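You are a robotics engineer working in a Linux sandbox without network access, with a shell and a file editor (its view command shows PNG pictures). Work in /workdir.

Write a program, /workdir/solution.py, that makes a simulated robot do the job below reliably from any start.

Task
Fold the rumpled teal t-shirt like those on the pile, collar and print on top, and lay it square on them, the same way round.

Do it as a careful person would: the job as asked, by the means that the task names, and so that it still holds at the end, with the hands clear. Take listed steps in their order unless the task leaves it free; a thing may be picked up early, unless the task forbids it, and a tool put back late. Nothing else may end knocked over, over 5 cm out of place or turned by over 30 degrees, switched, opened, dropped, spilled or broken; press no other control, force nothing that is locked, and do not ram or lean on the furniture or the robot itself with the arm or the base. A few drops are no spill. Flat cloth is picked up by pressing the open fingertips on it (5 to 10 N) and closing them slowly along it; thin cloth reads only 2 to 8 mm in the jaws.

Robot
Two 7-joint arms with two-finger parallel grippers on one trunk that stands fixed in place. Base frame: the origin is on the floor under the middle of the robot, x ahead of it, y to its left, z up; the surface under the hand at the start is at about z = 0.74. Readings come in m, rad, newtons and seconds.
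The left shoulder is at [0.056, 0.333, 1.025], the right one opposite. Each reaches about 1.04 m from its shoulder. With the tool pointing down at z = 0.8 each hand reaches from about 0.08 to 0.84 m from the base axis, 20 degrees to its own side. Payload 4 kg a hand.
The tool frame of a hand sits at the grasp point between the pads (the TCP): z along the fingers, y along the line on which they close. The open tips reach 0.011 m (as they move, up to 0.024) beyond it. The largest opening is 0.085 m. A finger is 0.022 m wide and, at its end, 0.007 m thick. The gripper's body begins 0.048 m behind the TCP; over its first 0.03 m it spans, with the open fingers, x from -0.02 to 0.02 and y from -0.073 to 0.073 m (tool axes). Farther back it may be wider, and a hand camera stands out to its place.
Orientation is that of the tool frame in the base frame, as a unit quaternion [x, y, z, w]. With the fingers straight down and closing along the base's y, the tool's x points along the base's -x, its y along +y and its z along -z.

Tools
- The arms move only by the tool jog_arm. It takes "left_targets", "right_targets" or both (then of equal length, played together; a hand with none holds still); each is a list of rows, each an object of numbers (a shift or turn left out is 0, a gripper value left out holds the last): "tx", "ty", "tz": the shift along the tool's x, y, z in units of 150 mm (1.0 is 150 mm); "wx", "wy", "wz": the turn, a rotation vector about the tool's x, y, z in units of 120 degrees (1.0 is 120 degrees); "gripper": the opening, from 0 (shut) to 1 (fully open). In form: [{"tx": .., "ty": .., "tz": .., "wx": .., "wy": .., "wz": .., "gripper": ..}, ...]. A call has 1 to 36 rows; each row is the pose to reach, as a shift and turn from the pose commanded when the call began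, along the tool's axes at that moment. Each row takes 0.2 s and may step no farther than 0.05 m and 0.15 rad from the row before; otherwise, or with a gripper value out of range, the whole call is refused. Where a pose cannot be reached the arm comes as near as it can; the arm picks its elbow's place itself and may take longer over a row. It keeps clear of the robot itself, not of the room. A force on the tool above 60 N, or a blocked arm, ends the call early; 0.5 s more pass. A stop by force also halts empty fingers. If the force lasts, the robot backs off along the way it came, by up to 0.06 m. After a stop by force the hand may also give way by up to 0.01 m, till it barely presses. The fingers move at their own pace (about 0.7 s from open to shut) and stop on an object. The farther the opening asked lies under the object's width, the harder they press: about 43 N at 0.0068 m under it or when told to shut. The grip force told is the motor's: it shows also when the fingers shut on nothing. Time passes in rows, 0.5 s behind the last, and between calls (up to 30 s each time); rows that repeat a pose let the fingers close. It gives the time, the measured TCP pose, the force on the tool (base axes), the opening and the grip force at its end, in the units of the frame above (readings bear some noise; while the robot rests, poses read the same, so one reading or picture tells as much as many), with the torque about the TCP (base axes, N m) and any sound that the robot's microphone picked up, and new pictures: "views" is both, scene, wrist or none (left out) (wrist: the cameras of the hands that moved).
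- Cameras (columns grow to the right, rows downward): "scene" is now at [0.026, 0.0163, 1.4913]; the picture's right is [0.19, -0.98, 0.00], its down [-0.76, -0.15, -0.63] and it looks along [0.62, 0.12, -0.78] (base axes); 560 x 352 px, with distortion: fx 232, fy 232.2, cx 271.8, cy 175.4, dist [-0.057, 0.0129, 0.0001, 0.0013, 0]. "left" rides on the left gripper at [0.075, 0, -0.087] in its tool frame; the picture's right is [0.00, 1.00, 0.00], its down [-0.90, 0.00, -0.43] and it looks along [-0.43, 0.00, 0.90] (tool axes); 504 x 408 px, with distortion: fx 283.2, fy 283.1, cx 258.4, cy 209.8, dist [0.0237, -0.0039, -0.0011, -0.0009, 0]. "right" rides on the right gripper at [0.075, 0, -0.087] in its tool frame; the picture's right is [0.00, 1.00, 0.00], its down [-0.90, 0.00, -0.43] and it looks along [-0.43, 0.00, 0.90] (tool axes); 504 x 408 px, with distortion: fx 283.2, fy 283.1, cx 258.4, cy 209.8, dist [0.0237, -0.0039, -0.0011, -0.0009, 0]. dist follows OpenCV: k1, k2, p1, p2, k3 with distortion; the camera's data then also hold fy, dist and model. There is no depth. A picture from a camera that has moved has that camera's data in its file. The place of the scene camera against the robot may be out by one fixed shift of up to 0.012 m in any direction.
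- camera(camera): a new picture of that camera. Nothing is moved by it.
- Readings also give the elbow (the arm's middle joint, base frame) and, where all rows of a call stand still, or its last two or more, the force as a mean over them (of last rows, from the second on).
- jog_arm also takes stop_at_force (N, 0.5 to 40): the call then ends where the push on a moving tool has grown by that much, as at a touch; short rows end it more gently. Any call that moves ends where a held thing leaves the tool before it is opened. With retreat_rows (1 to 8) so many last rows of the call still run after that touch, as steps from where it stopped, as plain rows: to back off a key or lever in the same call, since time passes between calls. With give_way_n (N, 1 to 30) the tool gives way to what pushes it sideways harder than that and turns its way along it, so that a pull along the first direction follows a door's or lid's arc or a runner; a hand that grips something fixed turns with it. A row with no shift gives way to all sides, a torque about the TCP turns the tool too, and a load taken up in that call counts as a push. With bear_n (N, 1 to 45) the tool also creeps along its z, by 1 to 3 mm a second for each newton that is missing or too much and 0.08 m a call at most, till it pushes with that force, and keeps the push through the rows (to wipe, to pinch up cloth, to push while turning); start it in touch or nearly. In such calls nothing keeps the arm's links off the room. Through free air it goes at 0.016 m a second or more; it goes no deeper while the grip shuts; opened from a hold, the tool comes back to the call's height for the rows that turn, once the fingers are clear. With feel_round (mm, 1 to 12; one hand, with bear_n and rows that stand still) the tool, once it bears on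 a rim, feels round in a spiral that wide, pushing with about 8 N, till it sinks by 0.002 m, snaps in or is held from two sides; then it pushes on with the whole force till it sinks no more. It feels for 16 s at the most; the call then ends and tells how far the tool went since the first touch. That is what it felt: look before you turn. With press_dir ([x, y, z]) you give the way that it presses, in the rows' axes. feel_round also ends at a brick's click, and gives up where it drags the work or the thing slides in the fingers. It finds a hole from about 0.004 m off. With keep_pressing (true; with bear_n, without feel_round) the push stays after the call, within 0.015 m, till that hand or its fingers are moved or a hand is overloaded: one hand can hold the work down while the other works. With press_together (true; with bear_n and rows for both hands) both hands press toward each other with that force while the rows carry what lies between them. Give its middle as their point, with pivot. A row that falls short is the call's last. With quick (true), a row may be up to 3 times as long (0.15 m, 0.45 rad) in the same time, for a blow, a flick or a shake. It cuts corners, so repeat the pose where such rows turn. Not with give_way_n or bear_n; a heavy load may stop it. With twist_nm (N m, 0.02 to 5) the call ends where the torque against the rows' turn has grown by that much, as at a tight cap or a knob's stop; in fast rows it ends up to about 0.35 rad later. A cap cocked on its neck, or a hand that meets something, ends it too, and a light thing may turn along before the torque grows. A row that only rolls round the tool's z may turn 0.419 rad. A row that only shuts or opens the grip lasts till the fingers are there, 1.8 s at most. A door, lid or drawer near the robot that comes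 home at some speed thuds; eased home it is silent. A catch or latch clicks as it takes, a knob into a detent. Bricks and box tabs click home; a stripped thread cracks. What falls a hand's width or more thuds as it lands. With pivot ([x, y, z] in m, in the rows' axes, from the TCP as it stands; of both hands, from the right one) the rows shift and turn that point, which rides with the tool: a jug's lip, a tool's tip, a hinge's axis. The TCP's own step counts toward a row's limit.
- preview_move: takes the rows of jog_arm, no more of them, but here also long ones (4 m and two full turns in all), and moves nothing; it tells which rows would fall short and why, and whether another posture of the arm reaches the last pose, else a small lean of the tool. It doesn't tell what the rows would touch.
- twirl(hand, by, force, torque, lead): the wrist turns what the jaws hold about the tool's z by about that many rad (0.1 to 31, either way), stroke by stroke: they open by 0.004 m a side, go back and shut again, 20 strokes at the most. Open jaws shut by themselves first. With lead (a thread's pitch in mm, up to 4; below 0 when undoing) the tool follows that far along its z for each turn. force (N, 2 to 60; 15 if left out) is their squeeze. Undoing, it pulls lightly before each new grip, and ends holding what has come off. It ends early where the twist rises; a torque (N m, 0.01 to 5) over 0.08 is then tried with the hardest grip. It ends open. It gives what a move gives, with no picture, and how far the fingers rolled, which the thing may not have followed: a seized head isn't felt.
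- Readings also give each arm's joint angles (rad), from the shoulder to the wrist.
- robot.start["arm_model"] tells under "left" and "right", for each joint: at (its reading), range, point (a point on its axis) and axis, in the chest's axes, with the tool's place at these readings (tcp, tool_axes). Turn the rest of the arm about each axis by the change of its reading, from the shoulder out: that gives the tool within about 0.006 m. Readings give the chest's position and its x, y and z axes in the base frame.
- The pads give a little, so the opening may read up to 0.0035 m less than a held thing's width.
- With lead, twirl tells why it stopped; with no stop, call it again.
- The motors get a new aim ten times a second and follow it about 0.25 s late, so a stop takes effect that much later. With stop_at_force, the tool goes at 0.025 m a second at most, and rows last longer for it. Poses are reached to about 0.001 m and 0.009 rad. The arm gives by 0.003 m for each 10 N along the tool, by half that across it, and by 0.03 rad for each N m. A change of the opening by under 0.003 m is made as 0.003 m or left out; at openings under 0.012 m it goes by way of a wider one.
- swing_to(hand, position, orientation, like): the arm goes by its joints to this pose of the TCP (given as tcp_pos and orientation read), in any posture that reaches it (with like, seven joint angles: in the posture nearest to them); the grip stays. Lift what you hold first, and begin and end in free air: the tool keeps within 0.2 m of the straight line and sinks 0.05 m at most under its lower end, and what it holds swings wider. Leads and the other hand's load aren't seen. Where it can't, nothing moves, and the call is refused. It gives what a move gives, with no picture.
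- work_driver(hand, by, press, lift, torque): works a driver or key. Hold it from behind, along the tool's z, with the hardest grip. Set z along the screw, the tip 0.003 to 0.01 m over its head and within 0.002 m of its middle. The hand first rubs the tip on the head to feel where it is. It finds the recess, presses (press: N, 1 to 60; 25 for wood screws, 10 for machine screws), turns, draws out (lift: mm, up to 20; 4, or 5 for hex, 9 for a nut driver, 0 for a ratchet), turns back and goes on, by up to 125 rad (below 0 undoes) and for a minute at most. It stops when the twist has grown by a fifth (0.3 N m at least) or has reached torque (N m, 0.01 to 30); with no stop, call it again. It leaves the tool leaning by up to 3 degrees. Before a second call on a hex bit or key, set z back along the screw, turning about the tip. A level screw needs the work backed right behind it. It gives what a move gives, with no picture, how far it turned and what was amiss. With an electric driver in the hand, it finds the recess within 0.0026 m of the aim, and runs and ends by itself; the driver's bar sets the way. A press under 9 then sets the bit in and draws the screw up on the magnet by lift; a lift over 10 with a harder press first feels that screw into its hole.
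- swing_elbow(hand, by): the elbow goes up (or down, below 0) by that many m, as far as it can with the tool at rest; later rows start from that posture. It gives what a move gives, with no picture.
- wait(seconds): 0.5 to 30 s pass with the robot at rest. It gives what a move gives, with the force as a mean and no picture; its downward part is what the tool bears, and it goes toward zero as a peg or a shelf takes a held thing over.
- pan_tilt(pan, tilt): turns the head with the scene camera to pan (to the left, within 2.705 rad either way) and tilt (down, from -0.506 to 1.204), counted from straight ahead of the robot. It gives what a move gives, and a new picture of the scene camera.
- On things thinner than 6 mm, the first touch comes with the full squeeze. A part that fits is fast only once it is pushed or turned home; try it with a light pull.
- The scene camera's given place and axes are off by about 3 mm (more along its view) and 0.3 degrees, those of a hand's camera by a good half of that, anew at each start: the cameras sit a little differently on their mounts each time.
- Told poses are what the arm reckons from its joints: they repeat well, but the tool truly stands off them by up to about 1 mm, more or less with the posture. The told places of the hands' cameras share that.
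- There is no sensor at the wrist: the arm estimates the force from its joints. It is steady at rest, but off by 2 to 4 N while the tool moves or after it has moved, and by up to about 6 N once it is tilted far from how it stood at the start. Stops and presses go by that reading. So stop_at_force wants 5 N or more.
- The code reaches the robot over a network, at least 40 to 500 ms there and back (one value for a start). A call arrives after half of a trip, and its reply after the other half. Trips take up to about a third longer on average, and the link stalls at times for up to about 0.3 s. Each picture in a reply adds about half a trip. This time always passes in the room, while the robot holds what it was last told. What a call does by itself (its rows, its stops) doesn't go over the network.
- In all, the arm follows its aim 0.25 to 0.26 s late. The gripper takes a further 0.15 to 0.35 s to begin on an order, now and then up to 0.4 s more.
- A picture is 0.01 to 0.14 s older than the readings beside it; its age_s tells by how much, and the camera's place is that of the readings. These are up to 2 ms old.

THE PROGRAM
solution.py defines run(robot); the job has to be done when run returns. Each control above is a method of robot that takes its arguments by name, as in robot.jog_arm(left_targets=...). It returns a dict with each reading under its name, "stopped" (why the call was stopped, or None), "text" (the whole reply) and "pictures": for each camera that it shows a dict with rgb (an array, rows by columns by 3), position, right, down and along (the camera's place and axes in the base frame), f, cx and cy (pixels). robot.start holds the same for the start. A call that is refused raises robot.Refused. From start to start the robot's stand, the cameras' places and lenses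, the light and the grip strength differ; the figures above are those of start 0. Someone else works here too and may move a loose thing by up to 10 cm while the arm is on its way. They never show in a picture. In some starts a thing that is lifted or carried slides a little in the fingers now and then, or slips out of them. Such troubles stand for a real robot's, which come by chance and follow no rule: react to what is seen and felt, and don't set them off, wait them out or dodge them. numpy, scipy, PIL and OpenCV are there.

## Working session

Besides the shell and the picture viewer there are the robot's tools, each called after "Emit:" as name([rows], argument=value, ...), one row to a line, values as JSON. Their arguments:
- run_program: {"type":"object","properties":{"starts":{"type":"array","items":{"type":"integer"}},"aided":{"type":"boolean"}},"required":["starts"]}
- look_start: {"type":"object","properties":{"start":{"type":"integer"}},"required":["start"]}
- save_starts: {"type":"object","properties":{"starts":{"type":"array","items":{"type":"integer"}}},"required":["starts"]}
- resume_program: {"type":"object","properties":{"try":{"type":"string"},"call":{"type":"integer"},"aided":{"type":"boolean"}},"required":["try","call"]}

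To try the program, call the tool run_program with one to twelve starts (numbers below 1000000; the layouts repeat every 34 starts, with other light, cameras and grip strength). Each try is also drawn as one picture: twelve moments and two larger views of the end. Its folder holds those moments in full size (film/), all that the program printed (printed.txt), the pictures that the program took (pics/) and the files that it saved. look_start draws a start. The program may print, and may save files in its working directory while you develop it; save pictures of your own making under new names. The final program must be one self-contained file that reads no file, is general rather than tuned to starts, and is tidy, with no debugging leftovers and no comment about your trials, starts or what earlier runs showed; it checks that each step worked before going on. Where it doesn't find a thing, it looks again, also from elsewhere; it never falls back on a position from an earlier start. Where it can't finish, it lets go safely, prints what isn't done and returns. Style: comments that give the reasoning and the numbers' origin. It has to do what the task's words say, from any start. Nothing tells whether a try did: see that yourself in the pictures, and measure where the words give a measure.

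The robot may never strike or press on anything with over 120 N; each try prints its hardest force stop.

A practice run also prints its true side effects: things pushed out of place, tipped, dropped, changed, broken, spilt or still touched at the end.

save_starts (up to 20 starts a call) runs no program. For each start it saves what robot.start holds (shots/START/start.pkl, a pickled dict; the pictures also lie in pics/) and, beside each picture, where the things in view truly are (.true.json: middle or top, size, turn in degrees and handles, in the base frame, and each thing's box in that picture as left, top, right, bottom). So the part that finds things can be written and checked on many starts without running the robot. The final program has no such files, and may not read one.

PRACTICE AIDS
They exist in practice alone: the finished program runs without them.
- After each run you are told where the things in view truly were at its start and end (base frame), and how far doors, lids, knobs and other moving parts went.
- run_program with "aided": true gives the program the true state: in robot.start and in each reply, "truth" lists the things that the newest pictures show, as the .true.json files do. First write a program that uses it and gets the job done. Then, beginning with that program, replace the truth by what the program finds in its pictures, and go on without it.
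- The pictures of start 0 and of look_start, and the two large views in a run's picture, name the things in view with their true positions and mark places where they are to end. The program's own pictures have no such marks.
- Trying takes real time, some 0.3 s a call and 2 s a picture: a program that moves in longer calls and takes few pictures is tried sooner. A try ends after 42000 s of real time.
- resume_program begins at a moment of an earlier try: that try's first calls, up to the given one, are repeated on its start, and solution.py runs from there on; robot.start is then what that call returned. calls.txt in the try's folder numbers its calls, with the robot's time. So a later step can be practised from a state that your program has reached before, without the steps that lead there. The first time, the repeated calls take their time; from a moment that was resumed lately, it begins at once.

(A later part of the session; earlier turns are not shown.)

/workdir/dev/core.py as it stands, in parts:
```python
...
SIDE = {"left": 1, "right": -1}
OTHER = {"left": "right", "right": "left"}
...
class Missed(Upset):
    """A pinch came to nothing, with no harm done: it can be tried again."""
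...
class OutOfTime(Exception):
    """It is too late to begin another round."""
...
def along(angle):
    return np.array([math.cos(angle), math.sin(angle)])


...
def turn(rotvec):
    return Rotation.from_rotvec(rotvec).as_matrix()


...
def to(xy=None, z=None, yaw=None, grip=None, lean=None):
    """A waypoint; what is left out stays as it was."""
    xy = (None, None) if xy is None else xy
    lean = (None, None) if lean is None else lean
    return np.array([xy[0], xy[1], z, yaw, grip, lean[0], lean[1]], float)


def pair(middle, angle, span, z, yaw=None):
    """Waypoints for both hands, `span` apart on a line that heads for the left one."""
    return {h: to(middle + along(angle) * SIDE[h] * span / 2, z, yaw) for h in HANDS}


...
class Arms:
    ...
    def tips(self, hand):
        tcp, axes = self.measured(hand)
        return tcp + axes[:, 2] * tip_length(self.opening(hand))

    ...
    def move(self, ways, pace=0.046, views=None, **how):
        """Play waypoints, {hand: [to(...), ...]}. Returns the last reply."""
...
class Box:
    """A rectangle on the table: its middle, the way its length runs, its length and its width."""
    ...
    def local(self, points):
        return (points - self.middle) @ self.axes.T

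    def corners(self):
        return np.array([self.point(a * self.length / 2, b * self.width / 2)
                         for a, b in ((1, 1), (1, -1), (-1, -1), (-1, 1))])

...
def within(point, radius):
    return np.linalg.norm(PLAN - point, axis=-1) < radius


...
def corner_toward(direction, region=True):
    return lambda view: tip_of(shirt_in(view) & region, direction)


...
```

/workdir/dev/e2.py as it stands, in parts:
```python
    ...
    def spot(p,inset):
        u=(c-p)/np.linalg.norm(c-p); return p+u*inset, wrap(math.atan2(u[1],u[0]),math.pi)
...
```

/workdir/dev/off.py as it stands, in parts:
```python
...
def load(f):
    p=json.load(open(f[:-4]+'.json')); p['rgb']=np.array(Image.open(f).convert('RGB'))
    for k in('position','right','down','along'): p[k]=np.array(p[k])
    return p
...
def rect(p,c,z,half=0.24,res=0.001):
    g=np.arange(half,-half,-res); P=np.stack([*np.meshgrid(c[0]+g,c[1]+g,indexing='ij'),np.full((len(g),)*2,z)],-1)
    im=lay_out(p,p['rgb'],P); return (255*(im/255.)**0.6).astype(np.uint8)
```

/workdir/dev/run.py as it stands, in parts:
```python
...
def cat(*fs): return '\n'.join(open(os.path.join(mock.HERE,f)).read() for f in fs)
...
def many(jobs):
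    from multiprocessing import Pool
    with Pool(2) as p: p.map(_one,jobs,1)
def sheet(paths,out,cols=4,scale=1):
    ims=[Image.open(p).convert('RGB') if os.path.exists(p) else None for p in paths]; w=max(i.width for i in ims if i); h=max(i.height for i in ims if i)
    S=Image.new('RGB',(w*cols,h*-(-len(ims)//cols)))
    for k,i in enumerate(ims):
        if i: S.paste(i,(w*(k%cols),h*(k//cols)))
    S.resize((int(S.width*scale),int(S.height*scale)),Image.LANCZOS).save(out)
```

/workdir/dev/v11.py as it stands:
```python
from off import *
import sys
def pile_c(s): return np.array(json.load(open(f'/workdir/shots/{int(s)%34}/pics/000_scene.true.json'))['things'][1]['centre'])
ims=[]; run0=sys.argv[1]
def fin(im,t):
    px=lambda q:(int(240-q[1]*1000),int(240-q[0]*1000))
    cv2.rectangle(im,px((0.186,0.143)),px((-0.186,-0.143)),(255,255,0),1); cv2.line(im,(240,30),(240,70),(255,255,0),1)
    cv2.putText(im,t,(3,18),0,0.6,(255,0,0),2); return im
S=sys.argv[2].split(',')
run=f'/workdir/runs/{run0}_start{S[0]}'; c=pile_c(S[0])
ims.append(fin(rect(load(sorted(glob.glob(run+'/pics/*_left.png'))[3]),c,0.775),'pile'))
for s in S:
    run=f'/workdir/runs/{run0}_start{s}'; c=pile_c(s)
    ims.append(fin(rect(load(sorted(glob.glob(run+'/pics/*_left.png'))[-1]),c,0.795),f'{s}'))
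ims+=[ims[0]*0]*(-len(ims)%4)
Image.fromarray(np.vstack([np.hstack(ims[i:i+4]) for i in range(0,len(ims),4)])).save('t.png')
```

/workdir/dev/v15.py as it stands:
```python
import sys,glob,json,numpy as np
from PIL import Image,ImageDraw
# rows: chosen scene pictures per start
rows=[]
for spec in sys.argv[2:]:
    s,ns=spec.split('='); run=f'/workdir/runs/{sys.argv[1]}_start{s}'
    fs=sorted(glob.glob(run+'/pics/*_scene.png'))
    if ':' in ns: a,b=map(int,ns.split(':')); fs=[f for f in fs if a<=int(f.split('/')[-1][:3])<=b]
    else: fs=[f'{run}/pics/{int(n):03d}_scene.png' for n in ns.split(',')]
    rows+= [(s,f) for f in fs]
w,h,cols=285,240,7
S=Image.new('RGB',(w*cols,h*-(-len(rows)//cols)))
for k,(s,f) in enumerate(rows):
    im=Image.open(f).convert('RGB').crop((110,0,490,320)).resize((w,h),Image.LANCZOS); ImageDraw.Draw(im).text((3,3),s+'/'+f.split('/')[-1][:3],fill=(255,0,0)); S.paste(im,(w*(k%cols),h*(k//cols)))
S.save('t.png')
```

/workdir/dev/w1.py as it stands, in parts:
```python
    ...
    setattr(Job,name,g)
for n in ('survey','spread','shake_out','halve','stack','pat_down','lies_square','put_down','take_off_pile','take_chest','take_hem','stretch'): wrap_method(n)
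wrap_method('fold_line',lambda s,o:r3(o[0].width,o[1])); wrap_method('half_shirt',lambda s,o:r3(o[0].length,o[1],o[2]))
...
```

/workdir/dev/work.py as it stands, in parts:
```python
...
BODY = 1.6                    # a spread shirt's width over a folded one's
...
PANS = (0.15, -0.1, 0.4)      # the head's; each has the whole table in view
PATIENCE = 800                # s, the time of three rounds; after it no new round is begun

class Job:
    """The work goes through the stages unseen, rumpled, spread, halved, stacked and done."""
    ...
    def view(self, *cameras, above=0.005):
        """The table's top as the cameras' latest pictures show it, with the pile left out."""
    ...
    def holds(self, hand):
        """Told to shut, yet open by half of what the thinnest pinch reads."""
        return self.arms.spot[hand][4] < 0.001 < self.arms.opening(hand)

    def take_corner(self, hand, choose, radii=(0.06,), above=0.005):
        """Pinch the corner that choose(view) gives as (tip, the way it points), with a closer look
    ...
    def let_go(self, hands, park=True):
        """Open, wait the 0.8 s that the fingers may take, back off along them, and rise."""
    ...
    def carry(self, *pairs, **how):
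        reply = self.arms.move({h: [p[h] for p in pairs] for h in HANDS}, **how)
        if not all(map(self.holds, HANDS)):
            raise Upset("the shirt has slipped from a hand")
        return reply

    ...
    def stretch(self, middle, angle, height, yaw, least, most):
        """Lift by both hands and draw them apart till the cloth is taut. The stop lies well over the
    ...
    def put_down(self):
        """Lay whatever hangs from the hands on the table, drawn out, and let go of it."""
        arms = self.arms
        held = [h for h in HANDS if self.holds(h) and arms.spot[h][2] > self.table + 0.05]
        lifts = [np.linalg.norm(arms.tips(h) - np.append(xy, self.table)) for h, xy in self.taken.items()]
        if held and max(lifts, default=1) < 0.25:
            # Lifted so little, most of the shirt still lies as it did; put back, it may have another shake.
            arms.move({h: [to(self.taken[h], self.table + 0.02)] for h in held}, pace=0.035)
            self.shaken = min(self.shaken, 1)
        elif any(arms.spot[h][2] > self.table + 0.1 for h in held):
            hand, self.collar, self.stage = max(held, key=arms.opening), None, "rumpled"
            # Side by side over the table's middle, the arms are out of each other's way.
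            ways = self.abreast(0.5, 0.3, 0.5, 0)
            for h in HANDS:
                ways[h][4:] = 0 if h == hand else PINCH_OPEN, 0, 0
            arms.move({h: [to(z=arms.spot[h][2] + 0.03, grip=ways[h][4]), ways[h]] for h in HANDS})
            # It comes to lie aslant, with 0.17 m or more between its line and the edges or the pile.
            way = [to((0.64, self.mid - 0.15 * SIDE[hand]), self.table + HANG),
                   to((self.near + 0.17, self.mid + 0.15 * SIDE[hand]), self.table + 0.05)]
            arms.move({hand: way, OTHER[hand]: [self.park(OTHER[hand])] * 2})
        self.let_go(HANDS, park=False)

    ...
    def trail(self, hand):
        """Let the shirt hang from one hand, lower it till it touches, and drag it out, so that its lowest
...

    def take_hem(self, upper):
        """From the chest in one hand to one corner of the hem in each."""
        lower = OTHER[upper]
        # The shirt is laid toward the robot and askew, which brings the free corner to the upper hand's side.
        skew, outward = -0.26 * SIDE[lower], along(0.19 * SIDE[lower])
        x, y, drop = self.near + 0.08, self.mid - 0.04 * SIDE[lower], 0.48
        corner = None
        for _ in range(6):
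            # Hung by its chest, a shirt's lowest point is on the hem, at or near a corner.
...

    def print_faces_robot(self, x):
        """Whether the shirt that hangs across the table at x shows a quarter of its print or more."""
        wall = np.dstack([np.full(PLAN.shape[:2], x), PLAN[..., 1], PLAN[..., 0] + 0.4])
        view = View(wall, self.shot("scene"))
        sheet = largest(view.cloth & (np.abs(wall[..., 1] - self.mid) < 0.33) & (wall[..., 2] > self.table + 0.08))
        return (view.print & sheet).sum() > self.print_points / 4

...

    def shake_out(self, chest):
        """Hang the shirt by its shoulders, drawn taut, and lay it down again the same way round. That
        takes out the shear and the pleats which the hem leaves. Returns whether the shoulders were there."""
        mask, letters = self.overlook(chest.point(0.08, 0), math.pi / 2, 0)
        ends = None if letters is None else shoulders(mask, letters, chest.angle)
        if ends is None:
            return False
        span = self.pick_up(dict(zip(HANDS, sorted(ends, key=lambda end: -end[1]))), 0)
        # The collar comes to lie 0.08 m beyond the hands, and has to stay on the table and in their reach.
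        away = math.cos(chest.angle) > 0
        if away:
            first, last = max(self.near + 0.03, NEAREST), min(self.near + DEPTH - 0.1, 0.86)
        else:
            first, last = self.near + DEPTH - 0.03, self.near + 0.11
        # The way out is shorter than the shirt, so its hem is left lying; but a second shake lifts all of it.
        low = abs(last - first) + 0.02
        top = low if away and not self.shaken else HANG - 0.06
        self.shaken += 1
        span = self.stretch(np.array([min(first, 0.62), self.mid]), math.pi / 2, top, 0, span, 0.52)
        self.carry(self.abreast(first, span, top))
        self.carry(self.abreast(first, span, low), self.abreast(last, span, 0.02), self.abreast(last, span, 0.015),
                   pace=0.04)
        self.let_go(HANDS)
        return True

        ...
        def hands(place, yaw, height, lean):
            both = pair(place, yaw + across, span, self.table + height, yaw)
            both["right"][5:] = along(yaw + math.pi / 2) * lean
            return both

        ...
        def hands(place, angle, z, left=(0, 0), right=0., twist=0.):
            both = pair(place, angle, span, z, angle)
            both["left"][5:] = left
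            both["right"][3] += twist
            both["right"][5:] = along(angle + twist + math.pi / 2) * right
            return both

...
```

View /workdir/dev/m1.png

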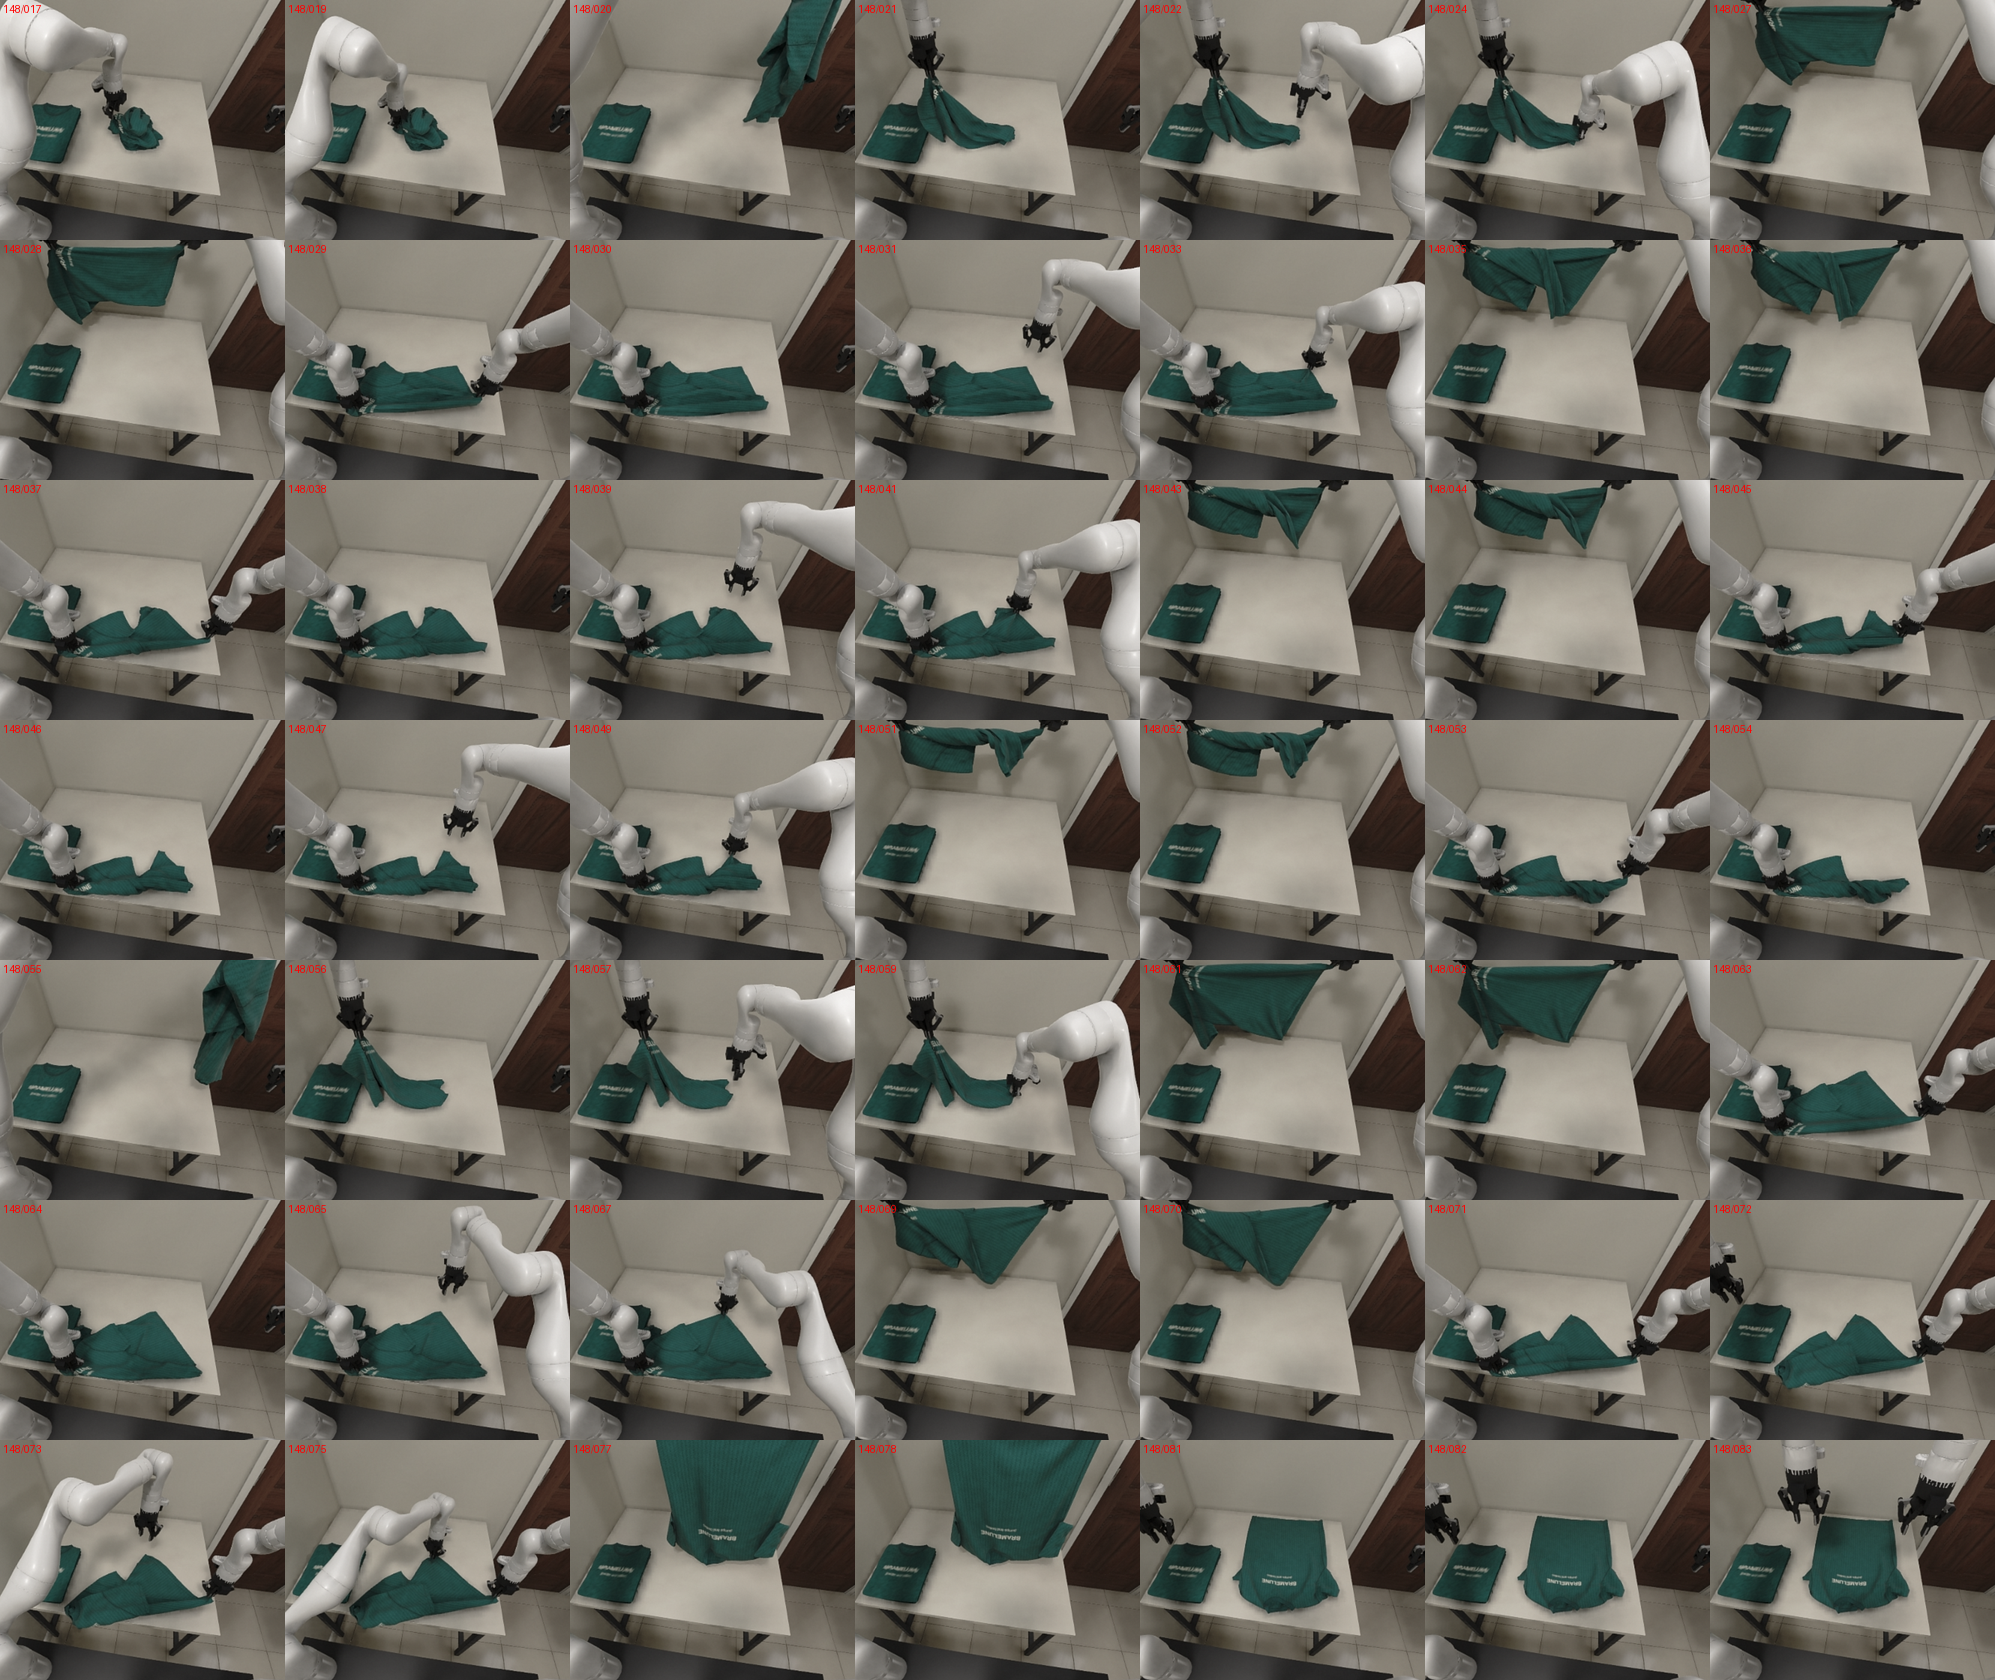

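View /workdir/dev/m2.png

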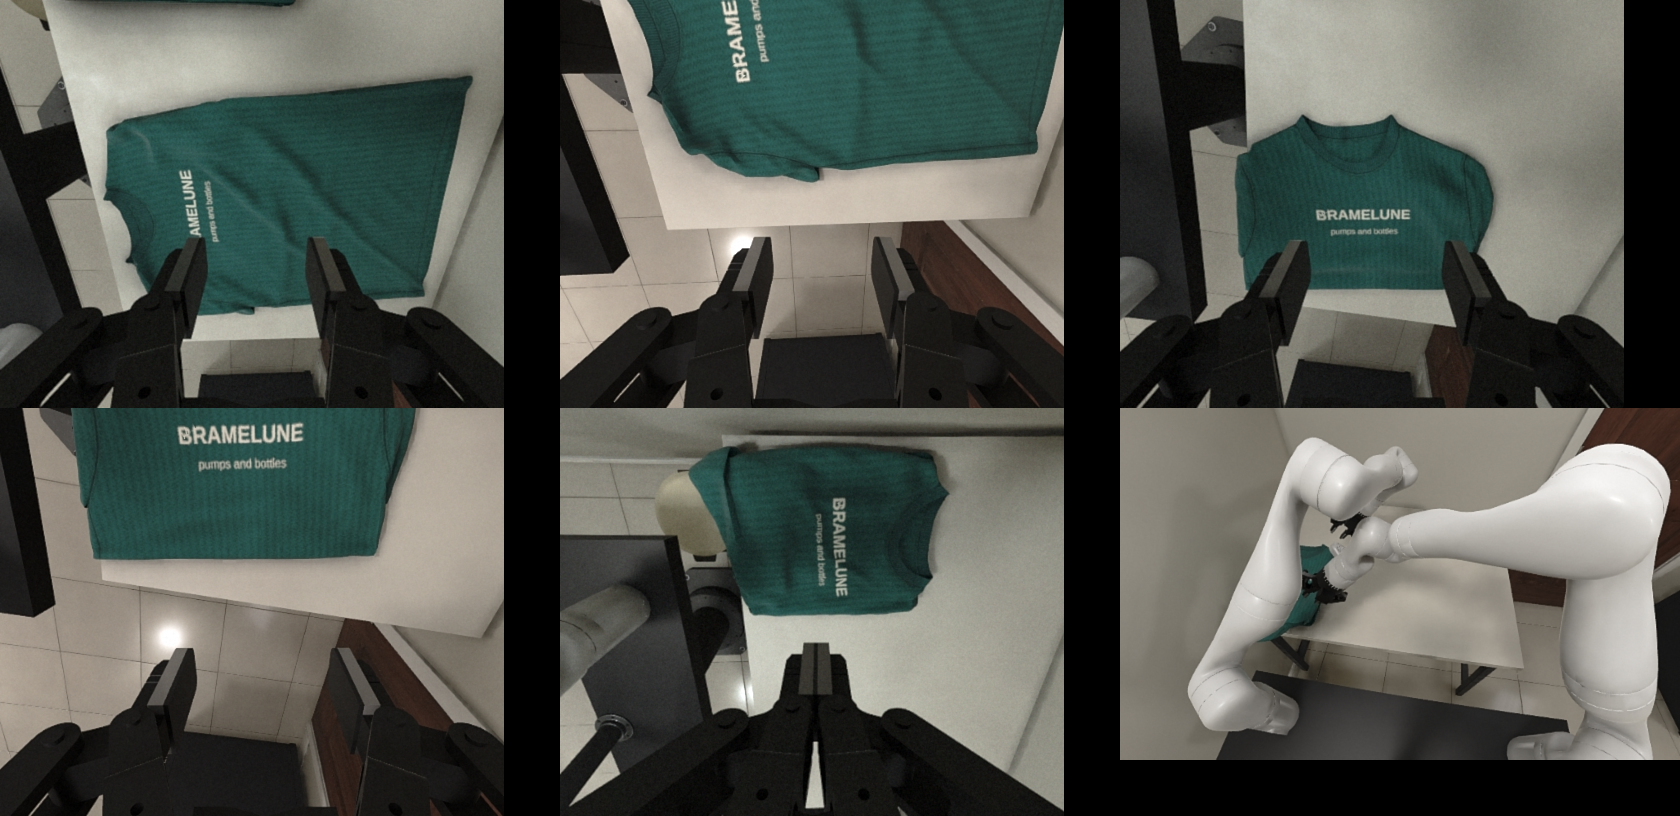

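```bash
cd /workdir/dev; python3 - <<'EOF'
s=open('work.py').read()
a=s.index("    def take_hem(self, upper):"); b=s.index("    def print_faces_robot")
new='''    def lay_out_corner(self, lower):
        """Hung by its chest and by one corner of the hem, some 0.55 m apart, a shirt's lowest point is the
        other corner, less than the hem's width under the hands. Lay it down so, and return how to choose it."""
        # The shirt is laid toward the robot and askew, which brings the free corner to the upper hand's side.
        skew, outward = -0.26 * SIDE[lower], along(0.19 * SIDE[lower])
        x, y, drop = self.near + 0.08, self.mid - 0.04 * SIDE[lower], 0.48
        span = self.stretch((x, y) + along(skew) * drop, skew + math.pi / 2, drop, 0, 0.44, 0.72)
        # The left hand comes down a hand's breadth short of the pile.
        end = np.array([x, min(y, self.pile.corners()[:, 1].min() - 0.06 - span / 2)])
        self.carry(pair(end + along(skew) * drop, skew + math.pi / 2, span, self.table + drop),
                   pair(end, skew + math.pi / 2, span, self.table + 0.06), views="scene")
        tip = corner_toward(outward)(self.view("scene"))[0]
        ahead, aside = Box(self.arms.tips(lower)[:2], skew).local(tip)
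        # A corner that lies more toward the chest than ahead, or too far off, belongs to a sleeve.
        # One that lies much closer than the hem is wide tells that the hand has a bunch.
        if not (abs(aside) < ahead and 0.65 < math.hypot(ahead, aside) / (BODY * self.pile.width) < 1.15):
            raise Missed("the corners of the hem do not come free")
        return corner_toward(outward, within(tip, 0.1))

    def take_hem(self, upper):
        """From the chest in one hand to one corner of the hem in each."""
        lower = OTHER[upper]
        for tries_left in (2, 1, 0):
            try:
                # Hung by its chest, a shirt's lowest point is on the hem, at or near a corner.
                self.trail(upper)
                self.take_corner(lower, corner_toward((0, SIDE[lower])))
                corner = self.lay_out_corner(lower)
                # Only a corner that has hung free lies single and flat. So the first pinch, which may hold
                # a pleat, is given up for it; but only once, as each change twists the shirt by half a turn.
                self.let_go([lower])
                self.take_corner(lower, corner)
                corner = self.lay_out_corner(lower)
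                break
            except Upset as trouble:
                # As long as the upper hand has the chest, the shirt only has to hang free again.
                if not (tries_left and self.holds(upper)):
                    raise
                print(f"Setback: {trouble}")
                self.let_go([lower])
        # The upper hand has come down at the table's edge, over which the chest might slide when let go.
        self.arms.move({upper: [to(self.arms.spot[upper][:2] + (0.12, 0.06 * SIDE[lower]))]})
        self.let_go([upper])
        self.take_corner(upper, corner)

'''
s=s[:a]+new+s[b:]
def rep(a,b):
    global s
    assert s.count(a)==1,a
    s=s.replace(a,b)
rep("arms.spot[h][2] > self.table + 0.05]","arms.spot[h][2] > self.table + 0.04]")
rep('''        elif any(arms.spot[h][2] > self.table + 0.1 for h in held):
''','''        elif any(arms.spot[h][2] > self.table + 0.1 or not self.taken for h in held):
            # A shirt that is not yet spread may hang over an edge, however low the hand is.
''')
rep("PATIENCE = 800                # s, the time of three rounds; after it no new round is begun",
    "PATIENCE = 500                # s, the time of two rounds; after it no new round is begun")
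open('work.py','w').write(s)
EOF
cat > k8.py <<'EOF'
from run import *
S=cat('core.py','work.py','w1.py').replace("def shake_out(self, chest):","def shake_out(self, chest):\n        raise OutOfTime()").replace("'stretch'): wrap","'stretch','lay_out_corner'): wrap")
# c: the lower hand loses its first pinch; d: the last corner is not found, so the recovery has to lift the shirt
slip='''
def arm(robot=robot,f=Job.lay_out_corner,done=[]):
    def g(self,lower):
        if not done:
            done.append(1); robot.c.w[robot.hold[lower][0]]=1; robot.hold[lower]=None
        return f(self,lower)
    Job.lay_out_corner=g
arm()
'''
miss='''
def arm(robot=robot,f=Job.take_hem):
    def g(self,upper):
        tc=Job.take_corner
        def t(s,hand,*a,**k):
            if hand==upper: globals()['PATIENCE']=0; raise Missed('test')
            return tc(s,hand,*a,**k)
        Job.take_corner=t
        return f(self,upper)
    Job.take_hem=g
arm()
'''
many([((S,1,1),dict(name='c',V=dict(hook=slip))),((S,14,0),dict(name='d',V=dict(hook=miss)))])
EOF
time timeout 400 python3 k8.py; cat /tmp/m/c/printed.txt /tmp/m/d/printed.txt; python3 - <<'EOF'
from run import sheet
import glob
sheet(sorted(glob.glob('/tmp/m/c/pics/*_scene.png'))[-9:-1]+sorted(glob.glob('/tmp/m/d/pics/*_scene.png'))[-6:-2],'t.png',cols=4,scale=0.7)
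EOF
```

```text
   [ measure_pile 30 unseen [0.455, 0.465, 0.356, 0.281, 0.155, 877.0, 0.78] ]
   [ survey 30 rumpled  ]
   [ take_chest 53 rumpled right ]
   [ stretch raised Upset('the shirt has slipped from a hand') ]
   [ lay_out_corner raised Upset('the shirt has slipped from a hand') ]
Setback: the shirt has slipped from a hand
   [ stretch 107 rumpled 0.5800394099340832 ]
   [ lay_out_corner 111 rumpled  ]
   [ stretch 130 rumpled 0.559961617415104 ]
   [ lay_out_corner 133 rumpled  ]
   [ take_hem 145 rumpled  ]
   [ stretch 151 rumpled 0.2812163980438003 ]
   [ spread 162 spread  ]
   [ put_down 164 spread  ]
Not done: the shirt lies on the table, not folded.
END clock 166 active 119 real 253
   [ measure_pile 31 unseen [0.404, 0.465, 0.359, 0.281, 0.158, 871.0, 0.78] ]
   [ survey 31 rumpled  ]
   [ take_chest 42 rumpled left ]
   [ stretch 67 rumpled 0.6800108651896117 ]
   [ lay_out_corner 71 rumpled  ]
   [ stretch 88 rumpled 0.48013010448633253 ]
   [ lay_out_corner 91 rumpled  ]
   [ take_hem raised Missed('test') ]
   [ spread raised Missed('test') ]
Setback: test
   [ put_down 107 rumpled  ]
   [ put_down 111 rumpled  ]
Not done: the shirt is neither folded nor laid square on the pile.
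END clock 112 active 71 real 167
/workdir/dev/mock.py:107: RuntimeWarning: divide by zero encountered in scalar divide
  R=old[h][1]@rv(ws[h]*u); sel,a,b,wa=s.hold[h]; k=min(1,(wa-w)/(wa-0.003)); l=a+(b-a)*k

real	4m15.949s
user	6m54.461s
sys	0m1.432s
```

View /workdir/dev/t.png

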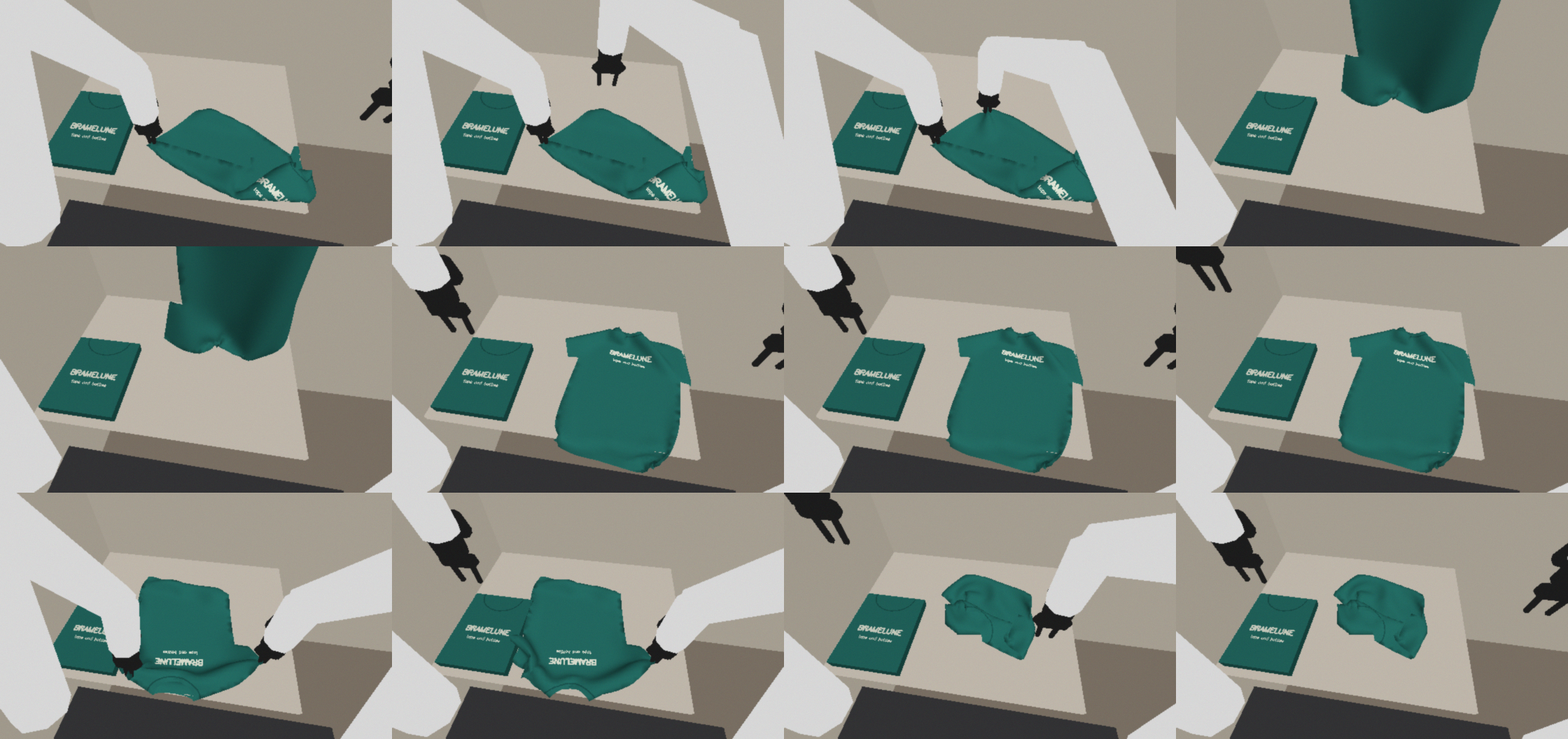

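```bash
cd /workdir/dev; cat core.py work.py > ../solution.py; cp core.py old/core_019.py; cp work.py old/work_019.py; cd ..; python3 -m py_compile solution.py && echo compiled; python3 -m pyflakes solution.py 2>&1 | head; awk 'length>120' solution.py | wc -l
```

```text
compiled
python3.13: No module named pyflakes
0
```

Emit:
run_program(starts=[154,155,156,157,158,159,160,161,162,163])

```text
start 154: the program ran to its end; ended at 302 s after 98 calls; force stops 0; side effects: none; picture: runs/019_start154/film.png
truly, at the start (base frame, m): teal t-shirt middle [0.515, 0.071, 0.781], its own corners (two of the hem, then the upper outer ends) [[0.378, 0.112, 0.742], [0.515, 0.089, 0.741], [0.431, -0.008, 0.743], [0.443, 0.148, 0.741]], the middle of its top edge [0.655, 0.065, 0.749], 13% lying open; folded teal t-shirt middle [0.454, 0.516, 0.769], turned -89.0 degrees; folded teal t-shirt middle [0.459, 0.522, 0.75], turned -91.0 degrees
truly, at the end (base frame, m): teal t-shirt middle [0.438, 0.521, 0.792], its own corners (two of the hem, then the upper outer ends) [[0.573, 0.539, 0.781], [0.55, 0.48, 0.785], [0.504, 0.581, 0.798], [0.449, 0.484, 0.78]], the middle of its top edge [0.62, 0.527, 0.781], 29% lying open
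Setback: the corners of the hem do not come free
The shirt lies folded and square on the pile.

start 155: the program ran to its end; ended at 274 s after 88 calls; force stops 0; side effects: none; picture: runs/019_start155/film.png
truly, at the start (base frame, m): teal t-shirt middle [0.464, 0.028, 0.781], its own corners (two of the hem, then the upper outer ends) [[0.604, 0.055, 0.742], [0.472, 0.013, 0.741], [0.502, 0.137, 0.743], [0.562, -0.007, 0.741]], the middle of its top edge [0.336, -0.03, 0.749], 13% lying open; folded teal t-shirt middle [0.404, 0.466, 0.769], turned -89.0 degrees; folded teal t-shirt middle [0.409, 0.472, 0.75], turned -91.0 degrees
truly, at the end (base frame, m): teal t-shirt middle [0.395, 0.468, 0.791], its own corners (two of the hem, then the upper outer ends) [[0.54, 0.516, 0.781], [0.533, 0.407, 0.788], [0.46, 0.512, 0.796], [0.419, 0.419, 0.78]], the middle of its top edge [0.566, 0.467, 0.781], 28% lying open
The shirt lies folded and square on the pile.

start 156: the program ran to its end; ended at 268 s after 88 calls; force stops 0; side effects: none; picture: runs/019_start156/film.png
truly, at the start (base frame, m): teal t-shirt middle [0.562, 0.028, 0.781], its own corners (two of the hem, then the upper outer ends) [[0.677, 0.112, 0.742], [0.576, 0.017, 0.741], [0.55, 0.142, 0.743], [0.666, 0.038, 0.741]], the middle of its top edge [0.473, -0.08, 0.749], 13% lying open; folded teal t-shirt middle [0.504, 0.466, 0.769], turned -89.0 degrees; folded teal t-shirt middle [0.509, 0.472, 0.75], turned -91.0 degrees
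truly, at the end (base frame, m): teal t-shirt middle [0.482, 0.466, 0.791], its own corners (two of the hem, then the upper outer ends) [[0.621, 0.49, 0.781], [0.618, 0.427, 0.79], [0.519, 0.487, 0.799], [0.515, 0.421, 0.78]], the middle of its top edge [0.656, 0.465, 0.784], 29% lying open
The shirt lies folded and square on the pile.

start 157: the program ran to its end; ended at 263 s after 88 calls; force stops 0; side effects: none; picture: runs/019_start157/film.png
truly, at the start (base frame, m): teal t-shirt middle [0.518, 0.078, 0.781], its own corners (two of the hem, then the upper outer ends) [[0.587, -0.047, 0.742], [0.505, 0.065, 0.741], [0.633, 0.075, 0.743], [0.514, -0.027, 0.741]], the middle of its top edge [0.423, 0.181, 0.749], 13% lying open; folded teal t-shirt middle [0.453, 0.516, 0.769], turned -89.0 degrees; folded teal t-shirt middle [0.459, 0.523, 0.75], turned -91.0 degrees
truly, at the end (base frame, m): teal t-shirt middle [0.435, 0.516, 0.791], its own corners (two of the hem, then the upper outer ends) [[0.563, 0.509, 0.782], [0.576, 0.477, 0.781], [0.49, 0.57, 0.789], [0.455, 0.483, 0.78]], the middle of its top edge [0.62, 0.522, 0.781], 28% lying open
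The shirt lies folded and square on the pile.

start 158: the program ran to its end; ended at 289 s after 88 calls; force stops 0; side effects: none; picture: runs/019_start158/film.png
truly, at the start (base frame, m): teal t-shirt middle [0.463, 0.022, 0.781], its own corners (two of the hem, then the upper outer ends) [[0.367, 0.128, 0.742], [0.472, 0.037, 0.741], [0.35, -0.002, 0.743], [0.442, 0.125, 0.741]], the middle of its top edge [0.579, -0.056, 0.749], 13% lying open; folded teal t-shirt middle [0.403, 0.466, 0.769], turned -89.0 degrees; folded teal t-shirt middle [0.409, 0.473, 0.75], turned -91.0 degrees
truly, at the end (base frame, m): teal t-shirt middle [0.394, 0.465, 0.791], its own corners (two of the hem, then the upper outer ends) [[0.51, 0.454, 0.782], [0.515, 0.401, 0.789], [0.431, 0.503, 0.788], [0.453, 0.405, 0.784]], the middle of its top edge [0.58, 0.453, 0.781], 29% lying open
The shirt lies folded and square on the pile.

start 159: the program ran to its end; ended at 615 s after 163 calls; force stops 0; side effects: none; picture: runs/019_start159/film.png
truly, at the start (base frame, m): teal t-shirt middle [0.517, 0.078, 0.781], its own corners (two of the hem, then the upper outer ends) [[0.632, -0.005, 0.742], [0.511, 0.062, 0.741], [0.622, 0.125, 0.743], [0.558, -0.018, 0.741]], the middle of its top edge [0.387, 0.131, 0.749], 13% lying open; folded teal t-shirt middle [0.454, 0.516, 0.769], turned -89.0 degrees; folded teal t-shirt middle [0.459, 0.522, 0.75], turned -91.0 degrees
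truly, at the end (base frame, m): teal t-shirt middle [0.511, 0.019, 0.749], its own corners (two of the hem, then the upper outer ends) [[0.232, -0.039, 0.687], [0.238, 0.071, 0.654], [0.616, 0.096, 0.741], [0.746, -0.042, 0.772]], the middle of its top edge [0.709, 0.022, 0.748], 55% lying open; folded teal t-shirt middle [0.454, 0.516, 0.769], turned -89.0 degrees; folded teal t-shirt middle [0.459, 0.522, 0.75], turned -91.0 degrees
Setback: the corners of the hem do not come free
Setback: stopped in row 22 (left hand): the held thing left the tool; the commanded pose is now the measured one
Setback: the corners of the hem do not come free
Setback: the corners of the hem do not come free
Setback: the corners of the hem do not come free
Setback: the corners of the hem do not come free
Setback: the corners of the hem do not come free
Setback: the corners of the hem do not come free
Setback: the corners of the hem do not come free
Not done: the shirt lies on the table, not folded.

start 160: the program ran to its end; ended at 263 s after 88 calls; force stops 0; side effects: none; picture: runs/019_start160/film.png
truly, at the start (base frame, m): teal t-shirt middle [0.462, 0.023, 0.781], its own corners (two of the hem, then the upper outer ends) [[0.388, 0.144, 0.742], [0.474, 0.036, 0.741], [0.347, 0.021, 0.743], [0.461, 0.127, 0.741]], the middle of its top edge [0.562, -0.076, 0.749], 13% lying open; folded teal t-shirt middle [0.403, 0.466, 0.769], turned -89.0 degrees; folded teal t-shirt middle [0.409, 0.473, 0.75], turned -91.0 degrees
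truly, at the end (base frame, m): teal t-shirt middle [0.383, 0.465, 0.79], its own corners (two of the hem, then the upper outer ends) [[0.503, 0.478, 0.781], [0.532, 0.416, 0.784], [0.438, 0.484, 0.798], [0.431, 0.404, 0.78]], the middle of its top edge [0.569, 0.461, 0.781], 28% lying open
The shirt lies folded and square on the pile.

start 161: the program ran to its end; ended at 385 s after 104 calls; force stops 0; side effects: none; picture: runs/019_start161/film.png
truly, at the start (base frame, m): teal t-shirt middle [0.512, 0.072, 0.781], its own corners (two of the hem, then the upper outer ends) [[0.44, 0.196, 0.742], [0.524, 0.085, 0.741], [0.397, 0.073, 0.743], [0.513, 0.177, 0.741]], the middle of its top edge [0.61, -0.028, 0.749], 13% lying open; folded teal t-shirt middle [0.454, 0.516, 0.769], turned -89.0 degrees; folded teal t-shirt middle [0.459, 0.522, 0.75], turned -91.0 degrees
truly, at the end (base frame, m): teal t-shirt middle [0.438, 0.513, 0.79], its own corners (two of the hem, then the upper outer ends) [[0.57, 0.548, 0.781], [0.574, 0.479, 0.783], [0.487, 0.548, 0.789], [0.461, 0.455, 0.78]], the middle of its top edge [0.617, 0.511, 0.781], 28% lying open
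Setback: the shirt has slipped from a hand
The shirt lies folded and square on the pile.

start 162: the program ran to its end; ended at 366 s after 121 calls; force stops 0; side effects: none; picture: runs/019_start162/film.png
truly, at the start (base frame, m): teal t-shirt middle [0.463, 0.022, 0.781], its own corners (two of the hem, then the upper outer ends) [[0.354, 0.114, 0.742], [0.47, 0.038, 0.741], [0.354, -0.017, 0.743], [0.429, 0.121, 0.741]], the middle of its top edge [0.589, -0.04, 0.749], 13% lying open; folded teal t-shirt middle [0.404, 0.466, 0.769], turned -89.0 degrees; folded teal t-shirt middle [0.409, 0.472, 0.75], turned -91.0 degrees
truly, at the end (base frame, m): teal t-shirt middle [0.387, 0.464, 0.791], its own corners (two of the hem, then the upper outer ends) [[0.5, 0.46, 0.781], [0.506, 0.383, 0.788], [0.441, 0.503, 0.791], [0.436, 0.412, 0.78]], the middle of its top edge [0.571, 0.453, 0.781], 29% lying open
Setback: the corners of the hem do not come free
Setback: the corners of the hem do not come free
The shirt lies folded and square on the pile.

start 163: the program ran to its end; ended at 434 s after 144 calls; force stops 0; side effects: none; picture: runs/019_start163/film.png
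truly, at the start (base frame, m): teal t-shirt middle [0.463, 0.022, 0.781], its own corners (two of the hem, then the upper outer ends) [[0.359, 0.119, 0.742], [0.471, 0.038, 0.741], [0.353, -0.011, 0.743], [0.434, 0.123, 0.741]], the middle of its top edge [0.585, -0.046, 0.749], 13% lying open; folded teal t-shirt middle [0.403, 0.466, 0.769], turned -89.0 degrees; folded teal t-shirt middle [0.409, 0.473, 0.75], turned -91.0 degrees
truly, at the end (base frame, m): teal t-shirt middle [0.37, 0.468, 0.794], its own corners (two of the hem, then the upper outer ends) [[0.432, 0.436, 0.791], [0.492, 0.413, 0.785], [0.439, 0.504, 0.798], [0.382, 0.443, 0.78]], the middle of its top edge [0.567, 0.477, 0.781], 28% lying open
The shirt is not spread neatly; beginning anew.
The shirt lies folded and square on the pile.
```

```bash
cd /workdir/dev; python3 v11.py 019 154,155,156,157,158,160,161,162,163; cp t.png m0.png; cat off.py | head -30
cat > e9.py <<'EOF'
from off import *
import glob
for s in (154,155,156,157,158,160,161,162,163):
    run=f'/workdir/runs/019_start{s}'; fs=sorted(glob.glob(run+'/pics/*_left.png'))
    c=np.array(json.load(open(f'/workdir/shots/{s%34}/pics/000_scene.true.json'))['things'][1]['centre'])
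    def ext(f,z):
        im=rect(load(f),c,z).astype(float); m=(im[...,0]+8<0.4*(im[...,1]+im[...,2]))&(im[...,1]>25)
        m=cv2.morphologyEx(m.astype(np.uint8),cv2.MORPH_OPEN,np.ones((5,5),np.uint8))
        n,l,st,_=cv2.connectedComponentsWithStats(m); k=1+np.argmax(st[1:,4]); x,y,w,h=st[k,:4]
        return np.array([240-y,240-x,y+h-240,x+w-240])
    p,e=ext(fs[3],0.772),ext(fs[-1],0.79)
    print(s,'pile far,left,near,right',p,'end',e,'beyond the pile, mm',e-p)
EOF
python3 e9.py; python3 v15.py 019 159=17:100; cp t.png m1.png
```

```text
import json,glob,numpy as np,re,ast
from PIL import Image
exec(open('/workdir/dev/core.py').read())
def load(f):
    p=json.load(open(f[:-4]+'.json')); p['rgb']=np.array(Image.open(f).convert('RGB'))
    for k in('position','right','down','along'): p[k]=np.array(p[k])
    return p
def pile_of(run):
    return np.array(json.load(open(f'/workdir/shots/{int(run.split("start")[1])%34}/pics/000_scene.true.json'))['things'][1]['centre'])
    return np.array(ast.literal_eval(re.search(r'pile (\[.*?\])',[l for l in open(run+'/log.txt') if l.strip().startswith('pile') and '0.769]' in l][0]).group(1)))
def truths(run):
    out=[]
    for l in open(run+'/log.txt'):
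        if l.startswith('['): head=l
        m=re.match(r'\s+truth (\[\[.*?\]\]) neck (\[.*?\]) top (\S+) open (\S+) box (.*)',l)
        if m: out.append((head,np.array(ast.literal_eval(m[1])),np.array(ast.literal_eval(m[2])),float(m[3]),float(m[4]),np.array(ast.literal_eval(m[5]))))
    return out
def rect(p,c,z,half=0.24,res=0.001):
    g=np.arange(half,-half,-res); P=np.stack([*np.meshgrid(c[0]+g,c[1]+g,indexing='ij'),np.full((len(g),)*2,z)],-1)
    im=lay_out(p,p['rgb'],P); return (255*(im/255.)**0.6).astype(np.uint8)
154 pile far,left,near,right [131 139 178  75] end [ 67 148 181  42] beyond the pile, mm [-64   9   3 -33]
155 pile far,left,near,right [154 144 180 136] end [127 157 176  27] beyond the pile, mm [ -27   13   -4 -109]
156 pile far,left,near,right [154 140 182 139] end [161 146 190 146] beyond the pile, mm [7 6 8 7]
157 pile far,left,near,right [166 142 180 134] end [165 145 189 139] beyond the pile, mm [-1  3  9  5]
158 pile far,left,near,right [140 139 177  39] end [117 138 171  30] beyond the pile, mm [-23  -1  -6  -9]
160 pile far,left,near,right [ 51 134 179  21] end [-37 132 181 -12] beyond the pile, mm [-88  -2   2 -33]
161 pile far,left,near,right [152 137 178 138] end [165 142 174 146] beyond the pile, mm [13  5 -4  8]
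162 pile far,left,near,right [ 68 136 180  28] end [ -8 143 181  24] beyond the pile, mm [-76   7   1  -4]
163 pile far,left,near,right [129 136 180  32] end [-68  98 197  34] beyond the pile, mm [-197  -38   17    2]
```

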